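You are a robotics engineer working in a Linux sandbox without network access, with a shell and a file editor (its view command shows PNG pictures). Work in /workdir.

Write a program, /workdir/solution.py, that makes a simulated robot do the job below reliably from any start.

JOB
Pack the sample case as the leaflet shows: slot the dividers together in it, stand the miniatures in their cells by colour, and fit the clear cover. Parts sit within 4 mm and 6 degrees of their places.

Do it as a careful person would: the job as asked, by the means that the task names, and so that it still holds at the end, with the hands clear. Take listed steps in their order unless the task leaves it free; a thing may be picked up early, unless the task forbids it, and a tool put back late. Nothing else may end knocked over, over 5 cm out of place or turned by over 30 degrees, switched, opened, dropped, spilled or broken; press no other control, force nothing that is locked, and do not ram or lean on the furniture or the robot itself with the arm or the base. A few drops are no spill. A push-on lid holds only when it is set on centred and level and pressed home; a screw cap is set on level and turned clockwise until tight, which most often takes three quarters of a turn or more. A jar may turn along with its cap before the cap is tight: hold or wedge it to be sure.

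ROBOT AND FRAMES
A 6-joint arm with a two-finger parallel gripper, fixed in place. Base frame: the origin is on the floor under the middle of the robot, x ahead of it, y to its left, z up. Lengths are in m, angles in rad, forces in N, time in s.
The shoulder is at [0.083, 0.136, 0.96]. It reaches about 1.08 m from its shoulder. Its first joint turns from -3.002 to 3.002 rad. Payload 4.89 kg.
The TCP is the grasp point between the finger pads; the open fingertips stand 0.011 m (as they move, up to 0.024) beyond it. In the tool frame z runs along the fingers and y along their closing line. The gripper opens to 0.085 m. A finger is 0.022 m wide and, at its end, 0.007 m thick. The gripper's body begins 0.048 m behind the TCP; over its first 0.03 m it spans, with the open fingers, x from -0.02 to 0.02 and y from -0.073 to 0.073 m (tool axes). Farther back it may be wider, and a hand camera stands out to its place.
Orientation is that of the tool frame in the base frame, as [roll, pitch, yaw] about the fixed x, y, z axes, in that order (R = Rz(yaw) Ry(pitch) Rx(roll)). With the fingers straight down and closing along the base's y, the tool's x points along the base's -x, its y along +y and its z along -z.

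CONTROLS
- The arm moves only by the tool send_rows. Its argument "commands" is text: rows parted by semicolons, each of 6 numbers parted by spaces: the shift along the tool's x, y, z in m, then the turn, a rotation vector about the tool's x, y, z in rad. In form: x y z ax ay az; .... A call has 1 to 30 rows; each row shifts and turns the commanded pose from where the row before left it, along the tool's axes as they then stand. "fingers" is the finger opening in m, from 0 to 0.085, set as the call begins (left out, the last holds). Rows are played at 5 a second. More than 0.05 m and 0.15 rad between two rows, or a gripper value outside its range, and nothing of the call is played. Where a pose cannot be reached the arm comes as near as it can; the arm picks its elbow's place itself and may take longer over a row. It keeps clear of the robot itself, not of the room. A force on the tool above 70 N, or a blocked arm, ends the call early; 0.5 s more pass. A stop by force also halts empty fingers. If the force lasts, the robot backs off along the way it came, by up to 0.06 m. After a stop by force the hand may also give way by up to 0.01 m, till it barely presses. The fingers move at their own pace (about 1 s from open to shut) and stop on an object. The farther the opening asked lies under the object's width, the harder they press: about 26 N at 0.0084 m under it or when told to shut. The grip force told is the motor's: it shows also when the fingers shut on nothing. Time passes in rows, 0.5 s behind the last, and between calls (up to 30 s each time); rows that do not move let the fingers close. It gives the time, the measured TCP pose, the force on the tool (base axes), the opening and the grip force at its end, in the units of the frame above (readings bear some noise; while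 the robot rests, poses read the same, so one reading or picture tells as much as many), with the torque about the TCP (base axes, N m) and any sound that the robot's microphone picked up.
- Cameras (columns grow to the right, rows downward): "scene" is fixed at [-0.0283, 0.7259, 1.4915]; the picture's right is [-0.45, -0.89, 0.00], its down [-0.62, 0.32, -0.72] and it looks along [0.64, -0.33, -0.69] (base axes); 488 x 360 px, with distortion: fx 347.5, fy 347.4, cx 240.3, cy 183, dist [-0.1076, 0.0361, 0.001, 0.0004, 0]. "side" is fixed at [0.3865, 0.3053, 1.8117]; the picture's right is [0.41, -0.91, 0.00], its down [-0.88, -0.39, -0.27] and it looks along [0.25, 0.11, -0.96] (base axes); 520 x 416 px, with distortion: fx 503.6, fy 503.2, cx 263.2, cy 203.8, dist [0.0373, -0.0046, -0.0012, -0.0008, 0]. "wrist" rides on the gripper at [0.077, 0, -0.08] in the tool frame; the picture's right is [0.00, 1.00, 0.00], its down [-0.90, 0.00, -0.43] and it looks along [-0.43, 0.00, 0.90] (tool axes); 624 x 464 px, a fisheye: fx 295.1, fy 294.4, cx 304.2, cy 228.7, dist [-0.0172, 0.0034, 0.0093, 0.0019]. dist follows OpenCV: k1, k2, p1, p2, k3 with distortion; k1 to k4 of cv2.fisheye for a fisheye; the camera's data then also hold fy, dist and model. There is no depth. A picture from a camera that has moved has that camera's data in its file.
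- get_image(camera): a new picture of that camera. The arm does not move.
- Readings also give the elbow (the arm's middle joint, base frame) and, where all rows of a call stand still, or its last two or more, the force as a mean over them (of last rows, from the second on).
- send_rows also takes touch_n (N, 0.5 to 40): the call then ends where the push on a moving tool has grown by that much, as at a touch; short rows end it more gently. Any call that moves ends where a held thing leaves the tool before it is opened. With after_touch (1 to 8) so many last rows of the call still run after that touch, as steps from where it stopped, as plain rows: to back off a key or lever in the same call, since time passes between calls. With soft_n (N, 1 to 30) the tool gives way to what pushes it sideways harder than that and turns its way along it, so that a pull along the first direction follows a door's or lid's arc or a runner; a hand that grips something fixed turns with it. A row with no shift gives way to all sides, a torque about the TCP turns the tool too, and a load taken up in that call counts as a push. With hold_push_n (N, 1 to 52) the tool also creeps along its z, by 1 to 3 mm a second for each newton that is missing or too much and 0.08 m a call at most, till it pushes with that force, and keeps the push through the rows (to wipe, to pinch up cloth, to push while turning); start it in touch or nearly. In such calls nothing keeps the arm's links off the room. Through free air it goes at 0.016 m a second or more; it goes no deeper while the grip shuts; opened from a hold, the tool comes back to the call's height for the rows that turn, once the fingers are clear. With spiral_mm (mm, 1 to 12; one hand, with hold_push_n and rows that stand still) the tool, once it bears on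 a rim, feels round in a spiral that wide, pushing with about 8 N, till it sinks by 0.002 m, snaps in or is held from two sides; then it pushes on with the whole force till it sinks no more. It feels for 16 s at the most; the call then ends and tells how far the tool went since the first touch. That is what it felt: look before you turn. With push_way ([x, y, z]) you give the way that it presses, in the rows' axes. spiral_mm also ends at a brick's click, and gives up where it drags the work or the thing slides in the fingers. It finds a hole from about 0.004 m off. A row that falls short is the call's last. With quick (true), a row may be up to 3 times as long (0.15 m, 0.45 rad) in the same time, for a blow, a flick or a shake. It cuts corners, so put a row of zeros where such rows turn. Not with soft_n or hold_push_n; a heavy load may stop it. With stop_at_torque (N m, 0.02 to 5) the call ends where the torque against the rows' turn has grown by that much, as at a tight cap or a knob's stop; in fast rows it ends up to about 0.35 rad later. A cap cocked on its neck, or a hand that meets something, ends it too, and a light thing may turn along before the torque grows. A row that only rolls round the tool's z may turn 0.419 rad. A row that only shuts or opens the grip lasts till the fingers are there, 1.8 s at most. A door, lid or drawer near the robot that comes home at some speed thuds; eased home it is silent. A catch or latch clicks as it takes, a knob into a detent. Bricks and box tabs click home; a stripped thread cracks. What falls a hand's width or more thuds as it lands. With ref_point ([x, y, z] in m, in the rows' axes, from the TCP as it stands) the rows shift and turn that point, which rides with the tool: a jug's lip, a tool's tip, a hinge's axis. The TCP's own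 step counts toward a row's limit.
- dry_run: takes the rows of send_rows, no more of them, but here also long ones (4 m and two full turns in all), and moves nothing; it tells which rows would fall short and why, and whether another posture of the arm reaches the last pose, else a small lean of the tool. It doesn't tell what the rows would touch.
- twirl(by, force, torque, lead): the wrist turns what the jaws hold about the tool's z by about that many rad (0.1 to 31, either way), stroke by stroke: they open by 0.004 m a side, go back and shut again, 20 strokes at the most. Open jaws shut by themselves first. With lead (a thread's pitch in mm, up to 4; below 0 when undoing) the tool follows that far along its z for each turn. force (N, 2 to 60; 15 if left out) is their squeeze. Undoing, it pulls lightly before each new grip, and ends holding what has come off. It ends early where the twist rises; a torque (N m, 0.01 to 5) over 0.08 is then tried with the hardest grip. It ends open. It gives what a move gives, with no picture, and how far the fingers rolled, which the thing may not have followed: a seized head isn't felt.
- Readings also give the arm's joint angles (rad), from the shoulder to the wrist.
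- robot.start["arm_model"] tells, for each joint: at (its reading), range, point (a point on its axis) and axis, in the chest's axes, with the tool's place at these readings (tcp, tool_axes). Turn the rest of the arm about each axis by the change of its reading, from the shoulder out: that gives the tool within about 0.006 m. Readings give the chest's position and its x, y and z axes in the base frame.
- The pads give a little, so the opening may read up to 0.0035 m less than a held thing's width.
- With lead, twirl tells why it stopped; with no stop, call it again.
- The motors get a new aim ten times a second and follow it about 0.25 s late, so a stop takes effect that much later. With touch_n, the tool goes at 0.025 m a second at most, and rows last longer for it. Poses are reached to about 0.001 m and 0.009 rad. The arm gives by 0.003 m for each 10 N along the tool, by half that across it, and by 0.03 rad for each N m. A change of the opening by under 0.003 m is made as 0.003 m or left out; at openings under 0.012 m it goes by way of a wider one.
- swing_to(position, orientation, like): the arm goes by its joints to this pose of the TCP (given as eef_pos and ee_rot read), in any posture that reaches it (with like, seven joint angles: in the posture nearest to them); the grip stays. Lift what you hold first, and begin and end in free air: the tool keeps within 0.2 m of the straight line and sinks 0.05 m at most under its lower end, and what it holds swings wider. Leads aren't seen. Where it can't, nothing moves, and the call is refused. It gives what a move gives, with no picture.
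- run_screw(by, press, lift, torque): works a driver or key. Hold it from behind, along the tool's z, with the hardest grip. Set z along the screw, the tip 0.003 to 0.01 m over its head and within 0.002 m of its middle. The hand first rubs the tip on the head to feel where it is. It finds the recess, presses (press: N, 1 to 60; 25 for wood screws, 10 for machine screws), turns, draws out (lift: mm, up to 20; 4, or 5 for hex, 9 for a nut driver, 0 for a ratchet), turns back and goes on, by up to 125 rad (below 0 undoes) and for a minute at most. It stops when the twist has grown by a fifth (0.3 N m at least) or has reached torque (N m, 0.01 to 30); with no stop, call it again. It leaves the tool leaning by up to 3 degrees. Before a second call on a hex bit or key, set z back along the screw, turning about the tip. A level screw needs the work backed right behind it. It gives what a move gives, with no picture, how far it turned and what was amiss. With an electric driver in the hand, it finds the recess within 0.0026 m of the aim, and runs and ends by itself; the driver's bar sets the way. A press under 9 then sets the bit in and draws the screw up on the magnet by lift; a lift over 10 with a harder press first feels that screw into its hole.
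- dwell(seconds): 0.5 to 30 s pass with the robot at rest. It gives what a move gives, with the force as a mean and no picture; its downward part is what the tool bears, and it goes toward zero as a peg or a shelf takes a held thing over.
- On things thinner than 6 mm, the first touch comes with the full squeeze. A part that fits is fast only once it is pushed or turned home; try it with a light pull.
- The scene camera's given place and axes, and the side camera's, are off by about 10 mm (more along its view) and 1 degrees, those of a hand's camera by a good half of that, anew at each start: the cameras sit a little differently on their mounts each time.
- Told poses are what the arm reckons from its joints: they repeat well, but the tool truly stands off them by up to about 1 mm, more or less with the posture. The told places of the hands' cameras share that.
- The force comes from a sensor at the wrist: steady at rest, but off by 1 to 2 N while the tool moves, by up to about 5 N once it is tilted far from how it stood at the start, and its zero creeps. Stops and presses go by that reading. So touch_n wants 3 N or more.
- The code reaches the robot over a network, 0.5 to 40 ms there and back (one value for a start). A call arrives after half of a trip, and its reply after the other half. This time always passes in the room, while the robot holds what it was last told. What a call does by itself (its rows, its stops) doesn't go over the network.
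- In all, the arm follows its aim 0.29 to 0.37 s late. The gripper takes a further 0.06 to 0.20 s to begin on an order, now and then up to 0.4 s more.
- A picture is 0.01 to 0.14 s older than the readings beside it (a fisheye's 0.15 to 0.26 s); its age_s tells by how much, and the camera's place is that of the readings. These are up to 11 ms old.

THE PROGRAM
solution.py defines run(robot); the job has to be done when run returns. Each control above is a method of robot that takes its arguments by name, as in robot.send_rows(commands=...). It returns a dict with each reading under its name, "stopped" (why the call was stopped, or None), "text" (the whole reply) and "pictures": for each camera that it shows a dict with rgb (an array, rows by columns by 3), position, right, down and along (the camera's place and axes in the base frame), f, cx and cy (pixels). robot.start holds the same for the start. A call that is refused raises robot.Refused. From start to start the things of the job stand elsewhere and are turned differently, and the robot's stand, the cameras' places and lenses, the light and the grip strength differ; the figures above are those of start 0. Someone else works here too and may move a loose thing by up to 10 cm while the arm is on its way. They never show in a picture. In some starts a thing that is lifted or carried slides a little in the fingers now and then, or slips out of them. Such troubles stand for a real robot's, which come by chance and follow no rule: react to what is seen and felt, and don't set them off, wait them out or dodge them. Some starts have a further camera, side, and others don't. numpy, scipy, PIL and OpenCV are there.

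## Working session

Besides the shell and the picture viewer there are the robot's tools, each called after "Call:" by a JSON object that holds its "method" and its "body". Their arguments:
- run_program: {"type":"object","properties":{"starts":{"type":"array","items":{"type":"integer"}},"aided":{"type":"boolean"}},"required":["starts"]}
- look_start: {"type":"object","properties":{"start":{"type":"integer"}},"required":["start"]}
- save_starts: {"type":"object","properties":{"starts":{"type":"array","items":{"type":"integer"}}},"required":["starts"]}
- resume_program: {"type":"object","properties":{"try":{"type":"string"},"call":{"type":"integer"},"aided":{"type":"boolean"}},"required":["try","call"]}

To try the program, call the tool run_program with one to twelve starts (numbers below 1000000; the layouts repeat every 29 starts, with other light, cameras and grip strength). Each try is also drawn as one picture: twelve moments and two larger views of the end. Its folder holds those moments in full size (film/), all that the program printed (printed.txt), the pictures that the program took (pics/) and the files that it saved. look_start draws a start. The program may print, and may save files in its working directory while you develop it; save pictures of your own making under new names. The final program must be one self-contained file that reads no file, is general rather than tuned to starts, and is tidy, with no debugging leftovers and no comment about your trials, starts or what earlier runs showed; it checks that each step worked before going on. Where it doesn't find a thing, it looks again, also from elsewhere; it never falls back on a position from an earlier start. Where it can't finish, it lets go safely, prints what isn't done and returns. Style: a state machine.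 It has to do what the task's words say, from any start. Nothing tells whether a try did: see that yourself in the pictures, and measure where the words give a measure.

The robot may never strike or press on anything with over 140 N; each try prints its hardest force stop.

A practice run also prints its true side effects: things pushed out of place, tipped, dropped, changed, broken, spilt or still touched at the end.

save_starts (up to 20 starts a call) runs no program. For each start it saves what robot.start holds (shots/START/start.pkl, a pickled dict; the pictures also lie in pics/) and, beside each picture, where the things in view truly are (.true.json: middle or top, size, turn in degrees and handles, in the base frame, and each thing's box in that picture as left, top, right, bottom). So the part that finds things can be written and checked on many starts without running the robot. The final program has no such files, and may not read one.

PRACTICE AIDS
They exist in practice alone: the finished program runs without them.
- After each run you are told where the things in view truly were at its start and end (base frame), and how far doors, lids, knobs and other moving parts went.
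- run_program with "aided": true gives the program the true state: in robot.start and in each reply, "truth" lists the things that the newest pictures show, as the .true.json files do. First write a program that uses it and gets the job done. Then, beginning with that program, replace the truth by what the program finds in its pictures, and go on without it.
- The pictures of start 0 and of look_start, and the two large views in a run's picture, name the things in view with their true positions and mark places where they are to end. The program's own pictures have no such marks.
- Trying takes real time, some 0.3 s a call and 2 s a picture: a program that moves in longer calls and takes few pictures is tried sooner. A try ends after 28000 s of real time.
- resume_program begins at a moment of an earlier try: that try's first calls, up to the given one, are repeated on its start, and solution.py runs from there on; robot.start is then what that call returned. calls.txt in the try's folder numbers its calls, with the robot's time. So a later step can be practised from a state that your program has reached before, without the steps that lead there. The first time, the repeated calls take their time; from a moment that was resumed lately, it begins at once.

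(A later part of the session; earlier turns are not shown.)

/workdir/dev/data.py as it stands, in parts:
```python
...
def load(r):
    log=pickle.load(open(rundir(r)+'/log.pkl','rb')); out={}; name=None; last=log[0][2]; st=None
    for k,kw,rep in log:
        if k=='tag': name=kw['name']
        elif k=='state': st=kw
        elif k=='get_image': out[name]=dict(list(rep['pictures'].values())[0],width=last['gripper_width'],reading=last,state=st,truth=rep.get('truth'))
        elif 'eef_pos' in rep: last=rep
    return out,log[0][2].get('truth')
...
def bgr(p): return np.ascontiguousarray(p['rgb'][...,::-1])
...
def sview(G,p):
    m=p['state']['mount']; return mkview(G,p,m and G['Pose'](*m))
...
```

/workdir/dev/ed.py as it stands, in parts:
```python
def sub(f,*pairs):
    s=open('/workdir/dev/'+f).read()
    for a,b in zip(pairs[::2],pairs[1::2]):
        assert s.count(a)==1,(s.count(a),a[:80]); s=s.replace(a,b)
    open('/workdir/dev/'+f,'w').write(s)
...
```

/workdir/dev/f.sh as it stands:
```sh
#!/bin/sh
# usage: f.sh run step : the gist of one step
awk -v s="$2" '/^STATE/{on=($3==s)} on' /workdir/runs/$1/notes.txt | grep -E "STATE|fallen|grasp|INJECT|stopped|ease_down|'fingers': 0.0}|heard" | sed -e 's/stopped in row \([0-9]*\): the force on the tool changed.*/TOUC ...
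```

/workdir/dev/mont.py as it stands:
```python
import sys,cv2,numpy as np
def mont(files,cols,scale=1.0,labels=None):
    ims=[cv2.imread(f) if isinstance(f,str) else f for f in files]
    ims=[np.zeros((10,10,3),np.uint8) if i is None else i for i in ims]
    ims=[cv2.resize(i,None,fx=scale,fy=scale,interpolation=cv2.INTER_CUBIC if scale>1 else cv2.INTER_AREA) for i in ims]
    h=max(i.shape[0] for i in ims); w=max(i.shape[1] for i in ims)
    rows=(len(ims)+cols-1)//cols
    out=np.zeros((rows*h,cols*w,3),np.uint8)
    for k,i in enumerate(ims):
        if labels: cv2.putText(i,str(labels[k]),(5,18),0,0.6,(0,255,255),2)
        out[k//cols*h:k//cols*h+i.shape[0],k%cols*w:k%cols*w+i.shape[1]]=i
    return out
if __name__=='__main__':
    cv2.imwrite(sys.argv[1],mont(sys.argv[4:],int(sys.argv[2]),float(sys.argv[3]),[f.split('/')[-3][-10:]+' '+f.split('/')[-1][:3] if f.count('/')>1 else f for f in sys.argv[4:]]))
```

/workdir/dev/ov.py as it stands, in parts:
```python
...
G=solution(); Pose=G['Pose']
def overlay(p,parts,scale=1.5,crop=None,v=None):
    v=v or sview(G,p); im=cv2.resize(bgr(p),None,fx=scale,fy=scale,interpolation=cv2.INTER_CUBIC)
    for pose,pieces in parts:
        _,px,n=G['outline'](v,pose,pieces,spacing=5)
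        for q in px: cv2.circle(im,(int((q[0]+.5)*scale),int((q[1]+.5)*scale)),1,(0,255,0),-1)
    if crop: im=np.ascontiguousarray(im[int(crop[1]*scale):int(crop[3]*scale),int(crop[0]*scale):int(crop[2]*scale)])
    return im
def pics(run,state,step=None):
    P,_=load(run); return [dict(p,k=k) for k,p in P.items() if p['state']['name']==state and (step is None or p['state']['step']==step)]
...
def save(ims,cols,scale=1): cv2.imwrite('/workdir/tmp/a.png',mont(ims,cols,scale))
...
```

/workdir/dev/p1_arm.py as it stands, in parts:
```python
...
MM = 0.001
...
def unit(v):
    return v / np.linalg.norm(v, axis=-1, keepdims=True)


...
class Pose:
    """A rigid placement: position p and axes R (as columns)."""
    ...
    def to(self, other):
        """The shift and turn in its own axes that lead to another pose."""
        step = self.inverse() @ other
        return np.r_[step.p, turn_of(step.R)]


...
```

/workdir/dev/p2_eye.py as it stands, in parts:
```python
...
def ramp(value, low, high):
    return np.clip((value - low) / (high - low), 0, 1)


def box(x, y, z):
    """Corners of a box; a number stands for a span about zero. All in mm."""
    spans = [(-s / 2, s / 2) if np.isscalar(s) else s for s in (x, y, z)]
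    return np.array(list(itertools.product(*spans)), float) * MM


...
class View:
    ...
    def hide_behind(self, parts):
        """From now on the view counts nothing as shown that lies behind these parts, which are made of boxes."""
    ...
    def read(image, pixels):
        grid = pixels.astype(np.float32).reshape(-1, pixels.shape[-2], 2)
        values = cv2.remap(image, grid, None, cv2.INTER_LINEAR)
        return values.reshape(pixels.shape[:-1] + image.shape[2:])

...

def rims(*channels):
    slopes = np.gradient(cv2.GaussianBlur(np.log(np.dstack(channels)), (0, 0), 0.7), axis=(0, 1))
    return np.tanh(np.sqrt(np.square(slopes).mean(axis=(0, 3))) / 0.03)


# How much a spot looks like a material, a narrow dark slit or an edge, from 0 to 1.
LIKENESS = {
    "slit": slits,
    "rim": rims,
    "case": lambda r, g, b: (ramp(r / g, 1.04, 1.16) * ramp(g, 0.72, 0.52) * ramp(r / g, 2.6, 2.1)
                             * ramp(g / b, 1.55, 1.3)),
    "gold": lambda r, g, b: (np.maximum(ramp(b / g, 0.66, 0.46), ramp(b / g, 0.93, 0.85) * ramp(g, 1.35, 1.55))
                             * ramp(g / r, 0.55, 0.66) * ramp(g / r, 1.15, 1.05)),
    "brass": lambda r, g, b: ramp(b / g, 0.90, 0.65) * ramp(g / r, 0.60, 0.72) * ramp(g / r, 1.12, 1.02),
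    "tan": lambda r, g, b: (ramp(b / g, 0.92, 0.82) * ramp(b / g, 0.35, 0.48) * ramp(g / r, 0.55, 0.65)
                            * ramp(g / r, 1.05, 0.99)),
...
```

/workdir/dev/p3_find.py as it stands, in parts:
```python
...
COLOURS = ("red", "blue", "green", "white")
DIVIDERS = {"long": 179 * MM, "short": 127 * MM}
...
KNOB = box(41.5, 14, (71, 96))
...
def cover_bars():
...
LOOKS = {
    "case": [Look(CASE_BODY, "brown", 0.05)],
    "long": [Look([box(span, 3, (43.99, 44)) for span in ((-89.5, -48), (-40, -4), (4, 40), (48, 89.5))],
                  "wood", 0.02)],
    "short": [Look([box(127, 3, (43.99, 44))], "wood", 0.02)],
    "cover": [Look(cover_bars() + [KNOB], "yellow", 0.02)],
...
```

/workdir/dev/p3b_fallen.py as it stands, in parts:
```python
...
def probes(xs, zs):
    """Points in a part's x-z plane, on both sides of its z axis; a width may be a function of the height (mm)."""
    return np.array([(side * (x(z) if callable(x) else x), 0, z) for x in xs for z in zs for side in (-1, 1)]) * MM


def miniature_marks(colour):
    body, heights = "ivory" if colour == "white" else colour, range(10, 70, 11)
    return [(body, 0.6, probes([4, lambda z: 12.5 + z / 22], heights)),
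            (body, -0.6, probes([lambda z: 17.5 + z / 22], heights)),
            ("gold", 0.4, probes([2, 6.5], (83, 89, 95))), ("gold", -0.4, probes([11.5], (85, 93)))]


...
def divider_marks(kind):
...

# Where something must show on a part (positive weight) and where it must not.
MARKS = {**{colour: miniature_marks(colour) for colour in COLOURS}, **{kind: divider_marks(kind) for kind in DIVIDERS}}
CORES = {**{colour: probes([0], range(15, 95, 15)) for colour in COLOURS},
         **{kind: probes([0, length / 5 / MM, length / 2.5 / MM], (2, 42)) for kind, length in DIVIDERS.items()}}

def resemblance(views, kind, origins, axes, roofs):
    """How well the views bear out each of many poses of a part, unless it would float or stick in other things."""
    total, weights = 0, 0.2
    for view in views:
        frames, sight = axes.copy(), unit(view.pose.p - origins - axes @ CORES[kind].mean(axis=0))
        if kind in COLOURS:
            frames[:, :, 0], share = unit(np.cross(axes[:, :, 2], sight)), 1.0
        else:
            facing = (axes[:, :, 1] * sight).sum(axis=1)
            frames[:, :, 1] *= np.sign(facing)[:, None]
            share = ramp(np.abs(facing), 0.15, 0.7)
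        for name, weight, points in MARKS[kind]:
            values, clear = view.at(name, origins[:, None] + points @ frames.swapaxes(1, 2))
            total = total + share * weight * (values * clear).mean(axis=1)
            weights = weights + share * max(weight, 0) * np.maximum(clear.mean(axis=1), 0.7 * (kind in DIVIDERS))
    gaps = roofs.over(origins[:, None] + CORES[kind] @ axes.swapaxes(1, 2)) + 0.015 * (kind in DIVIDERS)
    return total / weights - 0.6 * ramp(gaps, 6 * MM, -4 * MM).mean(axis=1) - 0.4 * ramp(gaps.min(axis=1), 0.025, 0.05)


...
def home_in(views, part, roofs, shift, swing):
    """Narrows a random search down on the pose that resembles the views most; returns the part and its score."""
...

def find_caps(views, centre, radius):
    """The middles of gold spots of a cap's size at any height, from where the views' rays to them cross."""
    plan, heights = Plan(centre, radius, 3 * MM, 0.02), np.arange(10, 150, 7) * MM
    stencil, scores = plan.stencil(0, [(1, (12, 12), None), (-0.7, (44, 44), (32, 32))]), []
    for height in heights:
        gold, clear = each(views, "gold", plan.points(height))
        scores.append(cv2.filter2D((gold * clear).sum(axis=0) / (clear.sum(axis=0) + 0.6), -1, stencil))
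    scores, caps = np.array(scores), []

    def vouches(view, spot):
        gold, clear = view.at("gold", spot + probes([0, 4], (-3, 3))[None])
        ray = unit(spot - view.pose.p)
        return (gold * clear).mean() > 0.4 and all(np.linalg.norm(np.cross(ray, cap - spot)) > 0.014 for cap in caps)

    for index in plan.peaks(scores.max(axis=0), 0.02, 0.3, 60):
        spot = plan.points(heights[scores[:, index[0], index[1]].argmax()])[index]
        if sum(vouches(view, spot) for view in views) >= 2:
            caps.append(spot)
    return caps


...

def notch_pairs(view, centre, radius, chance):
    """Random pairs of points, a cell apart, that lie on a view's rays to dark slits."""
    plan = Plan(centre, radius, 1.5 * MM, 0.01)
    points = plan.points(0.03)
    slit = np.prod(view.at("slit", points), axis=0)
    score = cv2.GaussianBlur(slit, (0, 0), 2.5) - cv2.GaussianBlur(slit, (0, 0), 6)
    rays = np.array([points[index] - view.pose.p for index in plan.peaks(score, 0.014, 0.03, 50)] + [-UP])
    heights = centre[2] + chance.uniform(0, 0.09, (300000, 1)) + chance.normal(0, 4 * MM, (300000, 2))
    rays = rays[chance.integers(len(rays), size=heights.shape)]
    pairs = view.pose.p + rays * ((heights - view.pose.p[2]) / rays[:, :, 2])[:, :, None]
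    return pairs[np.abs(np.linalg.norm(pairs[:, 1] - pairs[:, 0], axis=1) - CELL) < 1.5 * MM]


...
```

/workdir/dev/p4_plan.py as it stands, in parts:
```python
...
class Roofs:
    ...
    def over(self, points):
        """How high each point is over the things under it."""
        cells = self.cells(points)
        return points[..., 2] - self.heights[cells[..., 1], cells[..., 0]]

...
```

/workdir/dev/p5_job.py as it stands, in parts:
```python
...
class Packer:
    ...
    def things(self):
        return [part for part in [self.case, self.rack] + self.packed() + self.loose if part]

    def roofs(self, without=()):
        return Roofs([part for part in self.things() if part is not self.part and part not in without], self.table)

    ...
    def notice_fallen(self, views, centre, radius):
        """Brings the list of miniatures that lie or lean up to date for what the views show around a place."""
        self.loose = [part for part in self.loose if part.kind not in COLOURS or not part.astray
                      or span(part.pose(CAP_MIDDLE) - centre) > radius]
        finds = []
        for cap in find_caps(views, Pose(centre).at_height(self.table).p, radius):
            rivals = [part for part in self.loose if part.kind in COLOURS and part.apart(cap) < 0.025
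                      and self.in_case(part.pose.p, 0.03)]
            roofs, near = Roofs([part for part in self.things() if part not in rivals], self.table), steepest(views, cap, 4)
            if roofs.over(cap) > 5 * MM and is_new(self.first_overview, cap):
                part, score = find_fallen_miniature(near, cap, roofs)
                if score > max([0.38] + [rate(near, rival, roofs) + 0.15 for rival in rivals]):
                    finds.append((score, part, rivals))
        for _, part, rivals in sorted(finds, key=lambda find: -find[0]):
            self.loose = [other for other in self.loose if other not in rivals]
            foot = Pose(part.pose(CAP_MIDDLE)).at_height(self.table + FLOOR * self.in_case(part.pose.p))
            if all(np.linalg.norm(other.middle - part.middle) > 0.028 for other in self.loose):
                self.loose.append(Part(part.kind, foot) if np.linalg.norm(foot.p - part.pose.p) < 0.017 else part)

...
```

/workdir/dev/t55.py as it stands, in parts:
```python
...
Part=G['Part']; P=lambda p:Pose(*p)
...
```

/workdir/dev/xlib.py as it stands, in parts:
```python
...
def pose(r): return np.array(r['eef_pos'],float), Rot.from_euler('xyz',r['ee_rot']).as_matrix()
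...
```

```bash
cd /workdir/dev; cat data.py ov.py; ./f.sh 026_start6 10 | head -40; grep -n "minis" /workdir/runs/026_start6/notes.txt | tail -12
```

```text
import pickle,glob,numpy as np,cv2
from mont import mont
def rundir(r): return r if '/' in r else sorted(glob.glob('/workdir/runs/'+r))[-1]
def load(r):
    log=pickle.load(open(rundir(r)+'/log.pkl','rb')); out={}; name=None; last=log[0][2]; st=None
    for k,kw,rep in log:
        if k=='tag': name=kw['name']
        elif k=='state': st=kw
        elif k=='get_image': out[name]=dict(list(rep['pictures'].values())[0],width=last['gripper_width'],reading=last,state=st,truth=rep.get('truth'))
        elif 'eef_pos' in rep: last=rep
    return out,log[0][2].get('truth')
SET=[2,6,10,15,18,19,24,7]
def bgr(p): return np.ascontiguousarray(p['rgb'][...,::-1])
def mkview(G,p,mount=None):
    r=p['reading']; return G['View'](p,G['Pose'](r['eef_pos'],G['Rotation'].from_euler('xyz',r['ee_rot']).as_matrix()),p['width'],mount)
np.set_printoptions(suppress=True,linewidth=200,precision=2)
def mount_of(G,s):
    m=pickle.load(open('/workdir/dev/mounts.pkl','rb'))[s]; return G['Pose'](m[0],m[1]),m[2]
def ortho(v,o,a,b,w,h,res,name=None,gain=150,grid=0.01):
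    W,H=int(w/res),int(h/res); x,y=np.meshgrid((np.arange(W)-W/2+.5)*res,(np.arange(H)-H/2+.5)*res)
    px=v.pixels(np.array(o)+x[...,None]*a+y[...,None]*b)
    im=v.read(v.rgb,px) if name is None else np.dstack([v.read(v.map(name),px)]*3)
    im=np.clip(im*gain,0,255).astype(np.uint8)[...,::-1].copy()
    for k in range(-30,31):
        u=int(round(W/2+k*grid/res-.5)); t=int(round(H/2+k*grid/res-.5))
        for yy in (0,H//2,H-8): cv2.line(im,(u,yy),(u,yy+(6 if k else 14)),(0,255,255),1)
        for xx in (0,W//2,W-8): cv2.line(im,(xx,t),(xx+(6 if k else 14),t),(0,255,255),1)
    return im

def solution():
    G={}; exec(''.join(open('/workdir/dev/'+f).read() for f in ('p1_arm.py','p2_eye.py','p3_find.py','p3b_fallen.py','p4_plan.py','p5_job.py')),G); return G
def sview(G,p):
    m=p['state']['mount']; return mkview(G,p,m and G['Pose'](*m))
def show(run,keys,cols=2,scale=1.0,crop=None):
    P,_=load(run); ims=[bgr(P[str(k)]) for k in keys]
    if crop: ims=[np.ascontiguousarray(i[crop[1]:crop[3],crop[0]:crop[2]]) for i in ims]
    cv2.imwrite('/workdir/tmp/a.png',mont(ims,cols,scale,list(keys)))
from data import *
G=solution(); Pose=G['Pose']
def overlay(p,parts,scale=1.5,crop=None,v=None):
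    v=v or sview(G,p); im=cv2.resize(bgr(p),None,fx=scale,fy=scale,interpolation=cv2.INTER_CUBIC)
    for pose,pieces in parts:
        _,px,n=G['outline'](v,pose,pieces,spacing=5)
        for q in px: cv2.circle(im,(int((q[0]+.5)*scale),int((q[1]+.5)*scale)),1,(0,255,0),-1)
    if crop: im=np.ascontiguousarray(im[int(crop[1]*scale):int(crop[3]*scale),int(crop[0]*scale):int(crop[2]*scale)])
    return im
def pics(run,state,step=None):
    P,_=load(run); return [dict(p,k=k) for k,p in P.items() if p['state']['name']==state and (step is None or p['state']['step']==step)]
def truecase(p):
    o=[o for o in p['truth'] if o['name']=='sample case'][0]; return Pose.level([*o['centre'][:2],0.74],o['yaw']*np.pi/180)
def save(ims,cols,scale=1): cv2.imwrite('/workdir/tmp/a.png',mont(ims,cols,scale))
def edges(p,v,pose,look,scale=2,reach=4,crop=None,gain=1.6):
    im=cv2.resize(np.clip((bgr(p)/255.)**0.7*255*1.0,0,255).astype(np.uint8),None,fx=scale,fy=scale,interpolation=cv2.INTER_CUBIC)
    _,px,n=G['outline'](v,pose,look.pieces,spacing=4)
    off,found=G['find_edges'](v,look.contrast,px,n,reach,look.least)
    for q,m,o,f in zip(px,n,off,found):
        c=(0,0,255) if not f else (0,255,0) if abs(o)<1 else (0,255,255); a=q+(o*m if f else 0)
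        cv2.circle(im,(int((a[0]+.5)*scale),int((a[1]+.5)*scale)),1,c,-1)
    if crop is None:
        lo=np.maximum(px.min(0)-15,0).astype(int); hi=(px.max(0)+15).astype(int); crop=(*lo,*hi)
    return np.ascontiguousarray(im[int(crop[1]*scale):int(crop[3]*scale),int(crop[0]*scale):int(crop[2]*scale)])
@approach @take  #334 t573 1 {'fingers': 0.0} [235.1 549.2 845.9] F [0.19 0.71 0.99] w18.5 
@carry  INJECT drop at row 13 of 18
 #338 t580 1 {'fingers': 0.0} [691. 476. 971.1] F [0.56 0.17 0.36] w0.0 
@recover @survey @take_stock @inspect @choose @survey @take_stock @inspect @choose @survey @take_stock @inspect @choose @survey @take_stock  fallen blue 0.19 cap [662. 371. 786.] mid [635. 387. 816.] tilt 135
@inspect @choose @survey @take_stock @inspect @choose @survey @take_stock @inspect @choose @survey @take_stock  fallen white 0.20 cap [686. 176. 856.] mid [678. 144. 838.] tilt 67
@inspect @choose @survey @take_stock @inspect @choose @survey @take_stock  fallen blue 0.14 cap [659. 371. 786.] mid [633. 387. 815.] tilt 133
@inspect @choose @survey 821:    minis [('b', (-12.0, 18.3)), ('r', (-39.2, 51.9)), ('r', (-76.3, 24.4))] 4
822:    minis [('b', (-13.6, 17.3)), ('b', (-47.2, -9.0)), ('r', (-40.7, 50.9))] 5
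843:    minis [('g', (27.6, 50.9)), ('r', (54.3, -43.9)), ('r', (17.2, -68.1))] 10
844:    minis [('g', (28.9, 47.3)), ('r', (54.1, -42.6)), ('r', (86.5, -14.5))] 9
854:    minis [('b', (-13.9, 17.3)), ('b', (-47.3, -8.8)), ('r', (-40.3, 51.0))] 5
855:    minis [('b', (-12.2, 18.9)), ('b', (-46.7, -9.9)), ('r', (-38.7, 52.4))] 5
856:    minis [('b', (-13.9, 17.3)), ('b', (-47.3, -8.8)), ('r', (-40.3, 51.0))] 5
877:    minis [('g', (27.9, 51.0)), ('r', (18.1, -69.1)), ('r', (57.5, -44.9))] 10
878:    minis [('g', (25.5, 50.6)), ('r', (54.1, -43.4)), ('r', (19.5, -71.3))] 10
889:    minis [('b', (-13.3, 17.4)), ('b', (-46.9, -8.8)), ('r', (-40.6, 51.3))] 5
890:    minis [('b', (-46.9, -8.9)), ('r', (-40.1, 51.3)), ('r', (-5.6, 81.4))] 3
891:    minis [('b', (-13.3, 17.4)), ('b', (-46.9, -8.8)), ('r', (-40.6, 51.3))] 5
```

```bash
cd /workdir/dev; ./f.sh 026_start16 16 | head -40;  ./f.sh 026_start21 17 | head -70
```

```text
@approach @take  #497 t946 1 {'fingers': 0.0} [474.3 856.3 847.5] F [ 0.74 -1.8 0.82] w18.7 
@carry  INJECT drop at row 5 of 15
 #500 t950 3 {'fingers': 0.05} [528.3 703.8 972.5] F [ 0.4 -1.8 -0.1] w50.0 heard: thud
 #501 t952 1 {'fingers': 0.0} [527.8 703.6 972.6] F [ 0.37 -1.55 0.04] w0.0 
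@recover @survey @take_stock @inspect @choose @approach @choose @survey @take_stock @inspect @choose @survey @take_stock  fallen white 0.38 cap [466. 907. 764.] mid [466. 869. 760.] tilt 90
@inspect @choose @survey @take_stock  fallen white 0.28 cap [466. 907. 764.] mid [468. 890. 801.] tilt 153
@inspect @choose @approach @choose @survey @take_stock  fallen white 0.36 cap [466. 907. 764.] mid [466. 870. 760.] tilt 90
@inspect @choose @survey @take_stock  fallen white 0.36 cap [466. 907. 764.] mid [466. 866. 761.] tilt 89
@inspect @choose @approach @choose @survey @take_stock @inspect @choose @approach @choose @survey @take_stock @inspect @choose @survey @take_stock  fallen white 0.38 cap [466. 907. 764.] mid [466. 869. 761.] tilt 89
@inspect @choose @survey @approach @take  #569 t1089 1 {'fingers': 0.0} [810.9 46.6 840. ] F [ 0.38 -0.16 1.05] w15.9 
@carry  INJECT drop at row 9 of 14
 #573 t1095 1 {'fingers': 0.0} [618.2 293.7 963.9] F [ 0.56 -0.52 0.5 ] w0.0 
@recover @survey @take_stock  fallen white 0.34 cap [662. 229. 876.] mid [623. 245. 865.] tilt 87
 fallen white 0.31 cap [644. 238. 876.] mid [682. 235. 849.] tilt 48
@inspect  fallen red 0.29 cap [671. 223. 869.] mid [684. 221. 832.] tilt 20
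 fallen white 0.17 cap [542. 229. 855.] mid [530. 253. 831.] tilt 43
@choose @survey @take_stock  fallen white 0.32 cap [671. 223. 869.] mid [686. 232. 833.] tilt 26
 fallen white 0.30 cap [650. 238. 869.] mid [621. 250. 870.] tilt 89
 fallen white 0.20 cap [575. 274. 855.] mid [559. 281. 898.] tilt 157
@inspect  fallen blue 0.35 cap [662. 229. 876.] mid [628. 246. 859.] tilt 75
 fallen red 0.33 cap [596. 310. 883.] mid [586. 336. 858.] tilt 43
 fallen white 0.30 cap [644. 238. 876.] mid [680. 237. 855.] tilt 46
 fallen red 0.27 cap [575. 277. 869.] mid [581. 295. 906.] tilt 152
 fallen white 0.21 cap [701. 352. 750.] mid [698. 348. 788.] tilt 173
@choose @survey @take_stock  fallen white 0.31 cap [662. 229. 869.] mid [624. 242. 866.] tilt 87
 fallen white 0.30 cap [644. 241. 876.] mid [610. 238. 857.] tilt 74
 fallen red 0.26 cap [587. 325. 820.] mid [589. 321. 862.] tilt 160
@inspect  fallen white 0.39 cap [698. 223. 792.] mid [677. 228. 826.] tilt 151
 fallen white 0.46 cap [659. 232. 855.] mid [682. 227. 891.] tilt 157
 fallen white 0.19 cap [545. 217. 813.] mid [547. 202. 779.] tilt 24
@choose @size_up_miniature  fallen blue 0.38 cap [653. 237. 869.] mid [625. 265. 857.] tilt 73
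 fallen white 0.36 cap [671. 225. 862.] mid [631. 246. 869.] tilt 93
 fallen red 0.50 cap [545. 294. 855.] mid [571. 309. 877.] tilt 129
@plan_rescue  grasp lack 0.0 thick 34 tilt 23 phi 50 slant 0.00 extra 0 at [-5. -0. 48.]
@take  #641 t1245 8 t5.0 [631.8 258.3 892.5] F [ 0.2 -0.3 2.9] w50.8 TOUCH r7
@choose @size_up_miniature  fallen white 0.45 cap [661. 229. 876.] mid [678. 232. 842.] tilt 23
 fallen red 0.41 cap [595. 304. 883.] mid [592. 329. 861.] tilt 45
 fallen white 0.35 cap [643. 238. 876.] mid [677. 239. 842.] tilt 49
 fallen red 0.29 cap [577. 274. 876.] mid [568. 263. 909.] tilt 157
@plan_rescue  grasp lack 0.0 thick 18 tilt 3 phi 20 slant 0.00 extra 0 at [-3. -0. 85.]
@take  #651 t1270 8 t5.0 [661.8 225.5 907.2] F [ 0.7 -0.3 2. ] w30.8 TOUCH r8
@choose @size_up_miniature  fallen white 0.22 cap [550. 215. 827.] mid [580. 228. 848.] tilt 126
 fallen white 0.23 cap [736. 368. 764.] mid [719. 342. 787.] tilt 128
 fallen red 0.24 cap [613. 323. 883.] mid [578. 317. 864.] tilt 45
@choose @survey @take_stock  fallen white 0.27 cap [671. 223. 855.] mid [646. 254. 862.] tilt 84
 fallen white 0.27 cap [653. 235. 869.] mid [626. 250. 860.] tilt 81
 fallen red 0.25 cap [572. 277. 862.] mid [569. 277. 903.] tilt 176
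 fallen red 0.23 cap [587. 301. 883.] mid [564. 292. 860.] tilt 51
@inspect  fallen white 0.33 cap [673. 223. 855.] mid [634. 241. 863.] tilt 99
 fallen red 0.21 cap [601. 310. 876.] mid [573. 291. 856.] tilt 59
@choose @survey @take_stock  fallen blue 0.31 cap [659. 232. 876.] mid [625. 250. 867.] tilt 85
@inspect  fallen blue 0.31 cap [662. 228. 876.] mid [625. 248. 859.] tilt 72
 fallen red 0.37 cap [596. 309. 883.] mid [586. 339. 859.] tilt 48
 fallen white 0.33 cap [644. 237. 869.] mid [684. 256. 860.] tilt 78
 fallen red 0.34 cap [578. 279. 876.] mid [567. 269. 909.] tilt 160
 fallen white 0.18 cap [707. 351. 750.] mid [703. 368. 785.] tilt 154
 fallen red 0.20 cap [545. 234. 862.] mid [544. 274. 863.] tilt 98
@choose @survey @take_stock  fallen white 0.36 cap [668. 223. 869.] mid [687. 230. 833.] tilt 26
 fallen white 0.31 cap [650. 235. 876.] mid [625. 242. 870.] tilt 86
@inspect  fallen red 0.35 cap [674. 223. 855.] mid [642. 233. 873.] tilt 119
 fallen white 0.43 cap [695. 223. 792.] mid [676. 232. 824.] tilt 147
 fallen white 0.49 cap [656. 235. 862.] mid [671. 212. 888.] tilt 149
@choose @size_up_miniature  fallen white 0.40 cap [652. 238. 862.] mid [678. 231. 833.] tilt 41
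 fallen white 0.38 cap [670. 226. 855.] mid [684. 232. 819.] tilt 33
@plan_rescue  grasp lack 0.0 thick 18 tilt 41 phi 0 slant -0.00 extra 0 at [ 0. 0. 82.]
@take  #727 t1430 9 t5.0 [642.1 241.8 887.7] F [-0.1 -2.6 0.3] w31.2 TOUCH r9
@choose @size_up_miniature  fallen white 0.42 cap [657. 231. 876.] mid [671. 219. 841.] tilt 32
 fallen blue 0.32 cap [675. 222. 869.] mid [631. 236. 867.] tilt 86
 fallen white 0.22 cap [822. 240. 792.] mid [856. 245. 785.] tilt 72
@plan_rescue  grasp lack 0.0 thick 18 tilt 32 phi 0 slant -0.00 extra 0 at [ 0. 0. 82.]
@take  #739 t1461 1 {'fingers': 0.0} [649.3 238.9 889.1] F [-0.37 -1.19 -0.68] w19.6 
@set_aside  #743 t1470 9 t6.0 [372.3 549.1 883.7] F [ 0.2 -0.4 -1.8] w15.9 TOUCH r4
 ease_down -> 37.7 mm
@set_aside  #747 t1475 9 t6.0 [273.5 587.2 882.2] F [-0.3 -0.5 -2.4] w15.9 TOUCH r4
 ease_down -> 36.2 mm
@set_aside  #751 t1482 9 t6.0 [441.9 507.4 881.1] F [ 0.2 -0.2 -2.1] w15.9 TOUCH r4
 ease_down -> 35.1 mm
@set_aside  #755 t1487 9 t6.0 [372.3 549.4 879. ] F [-0.2 -0.1 -2.1] w15.9 TOUCH r5
 ease_down -> 33.0 mm
```

```bash
cd /workdir/dev; cat > t56.py <<'E'
from ov import *
a=pics('026_start6','inspect',10)[:2]; b=pics('026_start21','inspect',17)[:2]; c=pics('026_start16','approach',16)[1:3]
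save([cv2.resize(bgr(p)[30:400,90:540],None,fx=1,fy=1) for p in a+b+c],3)
print([o for o in a[0]['truth'] if 'blue' in o['name']])
E
python3 t56.py
```

```text
[{'name': 'blue miniature', 'centre': [0.688, 0.475, 0.795], 'size': [0.037, 0.037, 0.098], 'yaw': -72.0, 'tilt': 153, 'foot_top_z': [0.74, 0.85]}, {'name': 'blue miniature', 'centre': [0.66, 0.447, 0.797], 'size': [0.037, 0.037, 0.098], 'yaw': 75.0, 'tilt': 0, 'foot_top_z': [0.748, 0.846]}, {'name': 'blue miniature', 'centre': [0.626, 0.421, 0.797], 'size': [0.037, 0.037, 0.098], 'yaw': 29.0, 'tilt': 0, 'foot_top_z': [0.748, 0.846]}]
```

View /workdir/tmp/a.png

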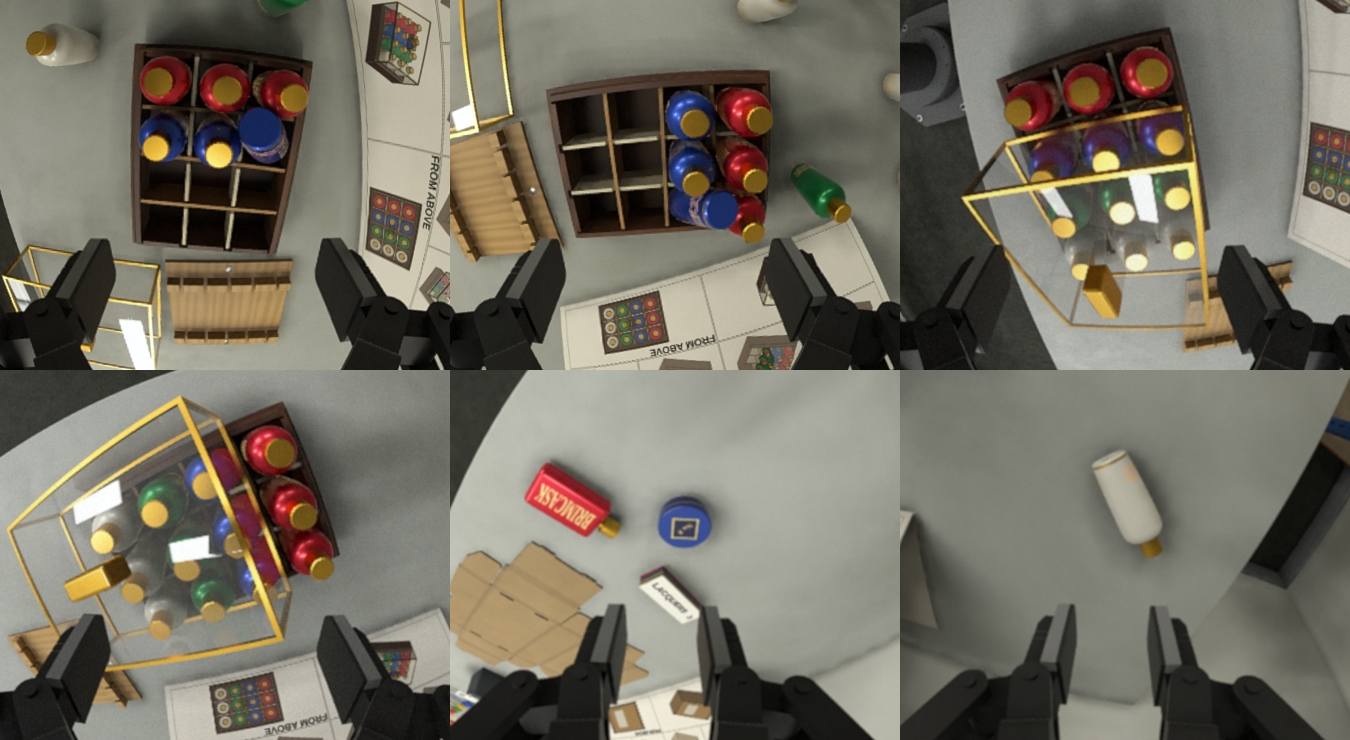

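```bash
cd /workdir/dev; cat > t57.py <<'E'
from data import *
import re,collections
rows=collections.defaultdict(list)
for d in sorted(glob.glob('/workdir/runs/0[12]*_start*')):
    try: L=open(d+'/notes.txt').read().split('\n')
    except: continue
    if not any('fallen' in l and 'cap' in l for l in L): continue
    try: log=pickle.load(open(d+'/log.pkl','rb'))
    except: continue
    # truth per state index
    T=[]; 
    for k,kw,r in log:
        if k=='state' and kw['name']!='gather': T.append(T[-1] if T else None)
        elif k=='get_image' and r.get('truth') and T: T[-1]=r['truth']
    i=-1
    for l in L:
        if l.startswith('STATE'): i+=1; st=l.split()[1]; step=l.split()[2]
        m=re.match(r'\s+fallen (\w+) ([\d.-]+) cap .* mid \[(.*)\] tilt (\d+)',l)
        if m and i<len(T) and T[i] and step!='17':
            mid=np.array([float(x) for x in m[3].split()])/1e3
            c=[o for o in T[i] if m[1] in o['name'] and np.linalg.norm(o['centre']-mid)<0.015]
            rows[(st,m[1]=='white',bool(c))].append(float(m[2]))
for k in sorted(rows): print(k,len(rows[k]),np.sort(rows[k])[:14] if k[2] else np.sort(rows[k])[::-1][:14])
E
python3 t57.py
```

```text
('inspect', False, False) 1 [0.53]
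('inspect', False, True) 4 [0.67 0.68 0.78 0.83]
('inspect', True, False) 4 [0.37 0.35 0.34 0.33]
('size_up', False, False) 3 [0.57 0.55 0.55]
('size_up', False, True) 22 [0.57 0.57 0.58 0.6  0.61 0.62 0.62 0.64 0.65 0.65 0.66 0.66 0.8  0.82]
('size_up', True, False) 5 [0.73 0.45 0.42 0.35 0.32]
('size_up', True, True) 2 [0.8  0.83]
('size_up_miniature', False, False) 2 [0.7  0.43]
('size_up_miniature', False, True) 9 [0.63 0.64 0.67 0.68 0.7  0.71 0.73 0.75 0.88]
('size_up_miniature', True, True) 3 [0.63 0.72 0.78]
('take_stock', False, False) 2 [0.19 0.14]
('take_stock', False, True) 17 [0.41 0.47 0.51 0.58 0.61 0.62 0.64 0.64 0.65 0.71 0.72 0.76 0.77 0.78]
('take_stock', True, False) 9 [0.59 0.58 0.54 0.28 0.2  0.14 0.13 0.13 0.11]
('take_stock', True, True) 8 [0.36 0.36 0.38 0.38 0.41 0.44 0.62 0.66]
```

```bash
cd /workdir/dev; cat t55.py | head -30; cat > t58.py <<'E'
from ov import *
import types
exec(open('t55.py').read().split('\nif ')[0].split('\nfor ')[0]) if False else None
def packer(st):
    s=G['Packer'].__new__(G['Packer']); Part=G['Part']
    s.case=Part('case',Pose(*st['case'])); s.rack=Part('rack',Pose(*st['rack'])); s.done=st['done']; s.loose=[Part(k,Pose(*p),a) for k,p,a in st['loose']]
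    s.middle=np.array([.6,.4,st['table']]); s.part=None; s.step=st['step']; return s
for run,step in (('026_start6',10),('026_start16',16),('026_start21',9)):
  P=pics(run,'inspect',step)
  for g in range(0,min(len(P),6),3):
    s=packer(P[g]['state']); V=[sview(G,p) for p in P[g:g+3]]; roofs=s.roofs()
    for k in range(5,17):
        if k in s.done: continue
        cap=s.case.pose(G['STEPS'][k][1].p)+[0,0,0.012]
        p,sc=G['find_fallen_miniature'](V,cap,roofs)
        print(run,g,k,p.kind,'%.2f'%sc,np.round(p.middle*1e3),'tilt %.0f'%np.degrees(np.arccos(p.pose.R[2,2])))
E
python3 t58.py
```

```text
# offline rescue plans at recorded plan_rescue states
from ov import *
import sys,time
Part=G['Part']; P=lambda p:Pose(*p)
def states(run,name,step=None):
    log=pickle.load(open(rundir(run)+'/log.pkl','rb')); return [kw for k,kw,r in log if k=='state' and kw['name']==name and step in (None,kw['step'])]
def packer(st):
    K=G['Packer'].__new__(G['Packer']); K.case=Part('case',P(st['case'])); K.rack=Part('rack',P(st['rack'])); K.done=st['done']; K.loose=[Part(k,P(p),a) for k,p,a in st['loose']]; K.middle=np.array([0,0,st['table']]); K.step=st['step']
    K.part=min(K.loose,key=lambda p:np.linalg.norm(p.pose.p-st['part'][0])); K.tries=G['collections'].Counter(); K.first_places=[p.pose.p for p in K.things()]; return K
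def say(g,l): return 'lack %.1f thick %.0f tilt %.0f slant %.2f extra %.0f at %s'%(l*1e3,g.thickness*1e3,np.degrees(np.arccos(-g.hand.R[2,2])),g.hand.R[2,1],g.extra*1e3,np.round(g.hold.inverse()([0,0,G['fingertip'](g.thickness)])*1e3))
def why(g,K):
    roofs=K.roofs()
    for o in (g.opening+g.extra,g.thickness+.004):
        own=G['hand_points'](o); d=roofs.over(g.hand(own)); k=d.argmin(); print('      open %.0f worst %.1f at'%(o*1e3,d[k]*1e3),np.round(own[k]*1e3),'roof %.0f'%((g.hand(own[k])[2]-d[k]-K.table)*1e3),'short %.1f'%(1e3*G['shortfall'](g.hand,o,roofs,.04)),end='')
    print(' seat',np.round([1e3*G['best_seat'](K.part.kind,pl,g.hold,g.opening,roofs)[1] for pl in K.resting_places()]))
if __name__=='__main__':
  import os
  if not os.path.exists('/workdir/tmp/plans.pkl'):
    S=[(r,states(r,'plan_rescue',s)[n]) for r,s,n in (('024_start24',1,0),('024_start2',0,0),('024_start1',3,0),('024_start25',2,1),('022_start11',0,2),('023_start15',1,0))]; pickle.dump(S,open('/workdir/tmp/plans.pkl','wb'))
  for run,st in pickle.load(open('/workdir/tmp/plans.pkl','rb')):
    K=packer(st); t=time.time(); g,l=G['best_grasp'](K.part,K.resting_places(),K.roofs()); print(run,say(g,l),'%.1fs'%(time.time()-t)); why(g,K)
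026_start6 0 10 blue 0.53 [674. 481. 804.] tilt 168
026_start6 0 11 white 0.10 [656. 395. 798.] tilt 150
026_start6 0 12 white 0.13 [675. 414. 799.] tilt 164
026_start6 0 13 blue 0.18 [705. 455. 795.] tilt 150
026_start6 0 14 white 0.12 [682. 363. 796.] tilt 176
026_start6 0 15 white 0.12 [695. 374. 796.] tilt 170
026_start6 0 16 white 0.09 [740. 406. 796.] tilt 165
026_start6 3 10 blue 0.38 [682. 479. 798.] tilt 155
026_start6 3 11 white 0.07 [659. 393. 802.] tilt 168
026_start6 3 12 white 0.06 [670. 405. 796.] tilt 169
026_start6 3 13 blue 0.25 [694. 468. 784.] tilt 127
026_start6 3 14 white 0.07 [688. 359. 802.] tilt 169
026_start6 3 15 white 0.09 [707. 375. 800.] tilt 161
026_start6 3 16 blue 0.10 [727. 445. 770.] tilt 91
026_start16 0 16 white 0.13 [621. 569. 791.] tilt 154
026_start16 3 16 red 0.14 [621. 577. 794.] tilt 164
026_start21 0 9 white 0.05 [632. 279. 765.] tilt 89
026_start21 0 10 white 0.08 [656. 312. 763.] tilt 94
026_start21 0 11 blue -0.01 [599. 263. 797.] tilt 147
026_start21 0 12 white 0.06 [628. 276. 797.] tilt 166
026_start21 0 13 white 0.12 [651. 299. 796.] tilt 157
026_start21 0 14 white 0.07 [646. 233. 799.] tilt 169
026_start21 0 15 white 0.08 [671. 245. 802.] tilt 164
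026_start21 0 16 white 0.08 [661. 309. 761.] tilt 96
```

```bash
cd /workdir/dev; cat t37.py; timeout 500 python3 t37.py 2>&1 | tail -40
```

```text
from data import *
import os,re
tot=0
for r in sorted(glob.glob('/workdir/runs/0*_*')):
    if not os.path.exists(r+'/log.pkl') or not os.path.exists(r+'/notes.txt'): continue
    if 'INJECT' in open(r+'/notes.txt').read(): continue
    log=pickle.load(open(r+'/log.pkl','rb')); st=None; grip=None; ev=[]; n=0
    for k,kw,rep in log:
        if k=='state': st=kw
        elif rep and 'eef_pos' in rep and k!='start':
            if kw.get('fingers')==0.0 and rep['gripper_width']>0.0015 and st and st['name'] in('take',): grip=rep; n+=1
            if rep.get('stopped') and 'left the tool' in rep['stopped'] and grip:
                d=np.array(rep['eef_pos'])-grip['eef_pos']
                ev.append('%s%s %s dt%.1f up%.0f side%.0f'%(st['kind'],st['step'],st['name'],rep['clock']-grip['clock'],d[2]*1e3,np.hypot(*d[:2])*1e3))
    tot+=1
    if ev: print(os.path.basename(r),n,ev)
print(tot)
012_start14 13 ['blue10 carry dt4.6 up120 side465']
014_start29 21 ['short4 carry dt2.6 up118 side31']
014_start34 21 ['blue8 carry dt3.0 up125 side72', 'green11 carry dt2.6 up125 side12', 'white14 take dt1.5 up20 side0']
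016_start41 20 ['short2 carry dt2.2 up119 side1', 'blue9 take dt1.3 up20 side0']
016_start46 20 ['red5 carry dt3.0 up125 side72', 'red7 carry dt2.9 up125 side60']
016_start48 19 ['blue10 take dt1.5 up20 side0']
020_start52 20 ['red5 carry dt2.0 up44 side1', 'green12 carry dt3.0 up125 side50']
020_start56 20 ['red5 take dt1.4 up19 side0', 'white14 carry dt2.7 up125 side44']
020_start57 5 ['short3 carry dt2.5 up119 side3']
020_start58 21 ['white16 carry dt3.0 up125 side86']
020_start61 20 ['white16 carry dt3.1 up125 side78', 'cover17 carry dt3.1 up125 side69']
57
```

```bash
cd /workdir/dev; cat ed.py; for f in p2_eye p3_find p3b_fallen p4_plan p5_job; do cp $f.py /workdir/tmp/${f}_v026.py; done
cat > e.py <<'E'
from ed import *
sub('p2_eye.py','''def rims(*channels):''','''def brass(r, g, b):
    return ramp(b / g, 0.90, 0.65) * ramp(g / r, 0.60, 0.72) * ramp(g / r, 1.12, 1.02)


def bars(*channels):
    thin = cv2.morphologyEx(brass(*channels), cv2.MORPH_TOPHAT, cv2.getStructuringElement(cv2.MORPH_ELLIPSE, (13, 13)))
    return np.sqrt(cv2.GaussianBlur(ramp(thin, 0.15, 0.7), (0, 0), 3))


def rims(*channels):''')
sub('p2_eye.py','''    "brass": lambda r, g, b: ramp(b / g, 0.90, 0.65) * ramp(g / r, 0.60, 0.72) * ramp(g / r, 1.12, 1.02),
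''','')
sub('p2_eye.py','''    "rim": rims,
''','''    "rim": rims,
    "bar": bars,
    "brass": brass,
''')
sub('p2_eye.py','a narrow dark slit or an edge','a narrow dark slit, a brass bar or an edge')
sub('p3b_fallen.py','''# Where something must show on a part (positive weight) and where it must not.
MARKS = {**{colour: miniature_marks(colour) for colour in COLOURS}, **{kind: divider_marks(kind) for kind in DIVIDERS}}
CORES = {**{colour: probes([0], range(15, 95, 15)) for colour in COLOURS},
''','''def cover_marks():
    frame = [np.linspace(bar[0] + 1.55 * MM, bar[-1] - 1.55 * MM, int(np.ptp(bar, axis=0).max() / 0.02))
             for bar in cover_bars()]
    return [("bar", 1.2, np.vstack(frame)), ("gold", 0.2, probes((5, 16), (78, 90)))]


# Where something must show on a part (positive weight) and where it must not; and points that can't be in other things.
MARKS = {"cover": cover_marks(), **{colour: miniature_marks(colour) for colour in COLOURS},
         **{kind: divider_marks(kind) for kind in DIVIDERS}}
CORES = {"cover": np.vstack([box(195, 151, (0, 72)), box(100, 80, (70, 72))]),
         **{colour: probes([0], range(15, 95, 15)) for colour in COLOURS},
''')
sub('p3b_fallen.py','''        if kind in COLOURS:
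            frames[:, :, 0], share = unit(np.cross(axes[:, :, 2], sight)), 1.0
        else:
''','''        share = 1.0
        if kind in COLOURS:
            frames[:, :, 0] = unit(np.cross(axes[:, :, 2], sight))
        elif kind in DIVIDERS:
''')
sub('p3b_fallen.py','''def notch_pairs(''','''def find_fallen_cover(views, spots, roofs):
    """The cover, however it leans, with its knob at one of the spots."""
    chance, count = np.random.default_rng(0), 40000
    axes = Rotation.from_euler("zyx", chance.uniform(-1, 1, (count, 3)) * [math.pi / 2, 0.75, 0.75]).as_matrix()
    origins = chance.choice(spots, count) + chance.normal(0, 6 * MM, (count, 3)) - axes @ KNOB.mean(axis=0)
    scores = np.concatenate([resemblance(views, "cover", origins[k:k + 4000], axes[k:k + 4000], roofs)
                             for k in range(0, count, 4000)])
    guess, _ = max((home_in(views, Part("cover", Pose(origins[k], axes[k])), roofs, 8 * MM, 0.1)
                    for k in np.argsort(-scores)[:12]), key=lambda find: find[1])
    found = fit(views, guess.pose, LOOKS["cover"], (0.01, 0.01, 0.01, 0.1, 0.1, 0.1), (6, 4, 3, 2))
    return Part("cover", found.pose, True) if found.support > 0.35 else None


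def notch_pairs(''')
E
python3 e.py
cat > t59.py <<'E'
from t55 import *
import time
run=sys.argv[1]; ims=[]
_f=G['fit']
def fit(*a,**k):
    r=_f(*a,**k); print('   fit %.2f'%r.support,r.spots,np.round(a[1].to(r.pose)*1e3)); return r
G['fit']=fit
first=[sview(G,dict(p,state=pics(run,'approach')[0]['state'])) for p in pics(run,'survey')[:7]]
for state,n in (('survey',7),('inspect',3)):
  P=pics(run,state,17)
  for g in range(0,min(len(P),3*n),n):
    K=packer(dict(P[g]['state'],loose=[('cover',P[g]['state']['part'],False)])); V=[sview(G,p) for p in P[g:g+n]]; roofs=K.roofs(); t=time.time()
    caps=[c for c in G['find_caps'](V,K.case.pose.p,0.45 if n==7 else 0.14) if roofs.over(c)>0.005 and G['is_new'](first,c)]
    print(state,g,np.round(np.array(caps)*1e3).tolist())
    if not caps: continue
    near=G['steepest'](V,np.mean(caps,axis=0),4)
    p=G['find_fallen_cover'](near,caps,roofs); print('  ',p and (np.round(p.pose([0,0,.084])*1e3),'tilt %.0f'%np.degrees(np.arccos(p.pose.R[2,2]))),'%.1fs'%(time.time()-t))
    if p: ims.append(overlay(P[g+V.index(near[0])],[(p.pose,G['LOOKS']['cover'][0].pieces)],1,(100,30,520,380)))
save(ims,3)
E
python3 t59.py 026_start21
```

```text
def sub(f,*pairs):
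    s=open('/workdir/dev/'+f).read()
    for a,b in zip(pairs[::2],pairs[1::2]):
        assert s.count(a)==1,(s.count(a),a[:80]); s=s.replace(a,b)
    open('/workdir/dev/'+f,'w').write(s)
def between(f,a,b,new):
    s=open('/workdir/dev/'+f).read(); i=s.index(a); j=s.index(b,i+1) if b else len(s)
    open('/workdir/dev/'+f,'w').write(s[:i]+new+s[j:])
survey 0 [[663.0, 228.0, 876.0], [645.0, 237.0, 876.0]]
   fit 0.81 1817 [ -1.  -0.   1. -17.   1.   2.]
   (array([662., 230., 867.]), 'tilt 19') 3.1s
survey 7 [[674.0, 220.0, 869.0], [650.0, 238.0, 869.0], [575.0, 274.0, 855.0]]
   fit 0.83 1947 [-1.  1.  2. -8. 15. -6.]
   (array([662., 230., 867.]), 'tilt 19') 3.0s
survey 14 [[662.0, 229.0, 869.0], [680.0, 220.0, 855.0], [644.0, 241.0, 876.0]]
   fit 0.74 1749 [  0.   0.   1.  18. -14.   3.]
   (array([662., 230., 867.]), 'tilt 19') 3.0s
inspect 0 [[671.0, 222.0, 869.0]]
   fit 0.83 2030 [-0.  0.  2.  5.  7.  0.]
   (array([662., 230., 867.]), 'tilt 19') 1.7s
inspect 3 [[661.0, 229.0, 876.0], [595.0, 310.0, 883.0], [574.0, 277.0, 869.0], [643.0, 238.0, 876.0], [700.0, 352.0, 750.0]]
   fit 0.81 2120 [ -1.  -0.  -0. -26.  -0.   6.]
   (array([662., 230., 867.]), 'tilt 19') 1.7s
inspect 6 [[698.0, 222.0, 792.0], [659.0, 231.0, 855.0], [545.0, 219.0, 820.0]]
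   fit 0.82 2000 [-0.  0.  1. -7.  1.  6.]
   (array([662., 230., 868.]), 'tilt 19') 1.7s
```

View /workdir/tmp/a.png

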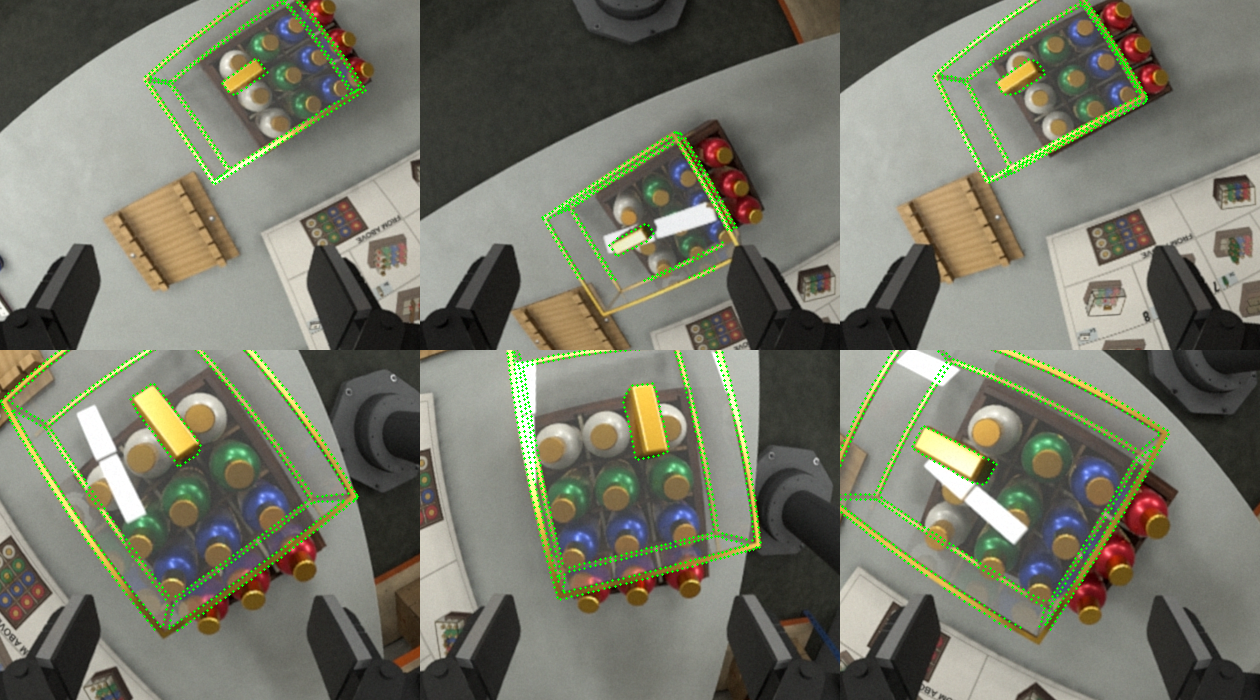

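```bash
cd /workdir/dev; cat > t58.py <<'E'
from t55 import *
true=np.array([.688,.475,.795])
P=pics('026_start6','inspect',10)
def marks2(colour):
    body="ivory" if colour == "white" else colour
    return G['miniature_marks'](colour)
for mode in (0,1,2):
  if mode==2:
    pr=G['probes']
    for c in G['COLOURS']:
        body="ivory" if c == "white" else c; h=(2,10,21,32,43,54,65)
        G['MARKS'][c]=[(body, 0.6, pr([4, lambda z: 12.5 + z / 22], h)),(body, -0.6, np.vstack([pr([lambda z: 17.5 + z / 22], h),pr([5,12],(-12,))]))]+G['MARKS'][c][2:]
  for g in range(0,15,3):
    st=P[g]['state']; K=packer(st); K.part=None; V=[sview(G,p) for p in P[g:g+3]]; roofs=K.roofs(); out=[]
    if mode: 
        for v in V: v.hide_behind([p for p in K.things() if p.kind in ('case','long','short')])
    for k in (10,12,13):
        cap=K.case.pose(G['STEPS'][k][1].p)+[0,0,0.012]
        p,sc=G['find_fallen_miniature'](V,cap,roofs)
        out.append('%s %.2f'%(p.kind,sc)+(' %s tilt %.0f'%(np.round((p.middle-true)*1e3),np.degrees(np.arccos(p.pose.R[2,2]))) if k==10 else ''))
    print(mode,g,*out,sep=' | ')
E
python3 t58.py
```

```text
0 | 0 | blue 0.53 [-14.   6.   9.] tilt 168 | white 0.13 | blue 0.18
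0 | 3 | blue 0.38 [-6.  4.  3.] tilt 155 | white 0.06 | blue 0.25
0 | 6 | blue 0.46 [-11.   6.  10.] tilt 163 | white 0.06 | blue 0.17
0 | 9 | blue 0.51 [-15.   5.   9.] tilt 169 | white 0.11 | blue 0.20
0 | 12 | blue 0.41 [-6.  4.  5.] tilt 152 | blue 0.08 | blue 0.28
1 | 0 | blue 0.50 [-14.   6.   7.] tilt 167 | blue 0.30 | blue 0.36
1 | 3 | blue 0.41 [-5.  2.  3.] tilt 151 | white 0.09 | blue 0.40
1 | 6 | blue 0.49 [-8.  9. -2.] tilt 164 | white 0.07 | blue 0.17
1 | 9 | blue 0.52 [-14.   6.  11.] tilt 167 | blue 0.26 | blue 0.13
1 | 12 | blue 0.44 [-5.  3.  4.] tilt 148 | blue 0.10 | blue 0.25
2 | 0 | blue 0.49 [-11.   8.   0.] tilt 165 | blue 0.32 | blue 0.19
2 | 3 | blue 0.49 [-1.  0. -5.] tilt 148 | blue 0.08 | blue 0.34
2 | 6 | blue 0.45 [-10.   2.   0.] tilt 165 | white 0.10 | blue 0.31
2 | 9 | blue 0.47 [-12.   6.  -0.] tilt 166 | blue 0.30 | blue 0.28
2 | 12 | blue 0.52 [-1.  1. -4.] tilt 148 | blue 0.10 | blue 0.34
```

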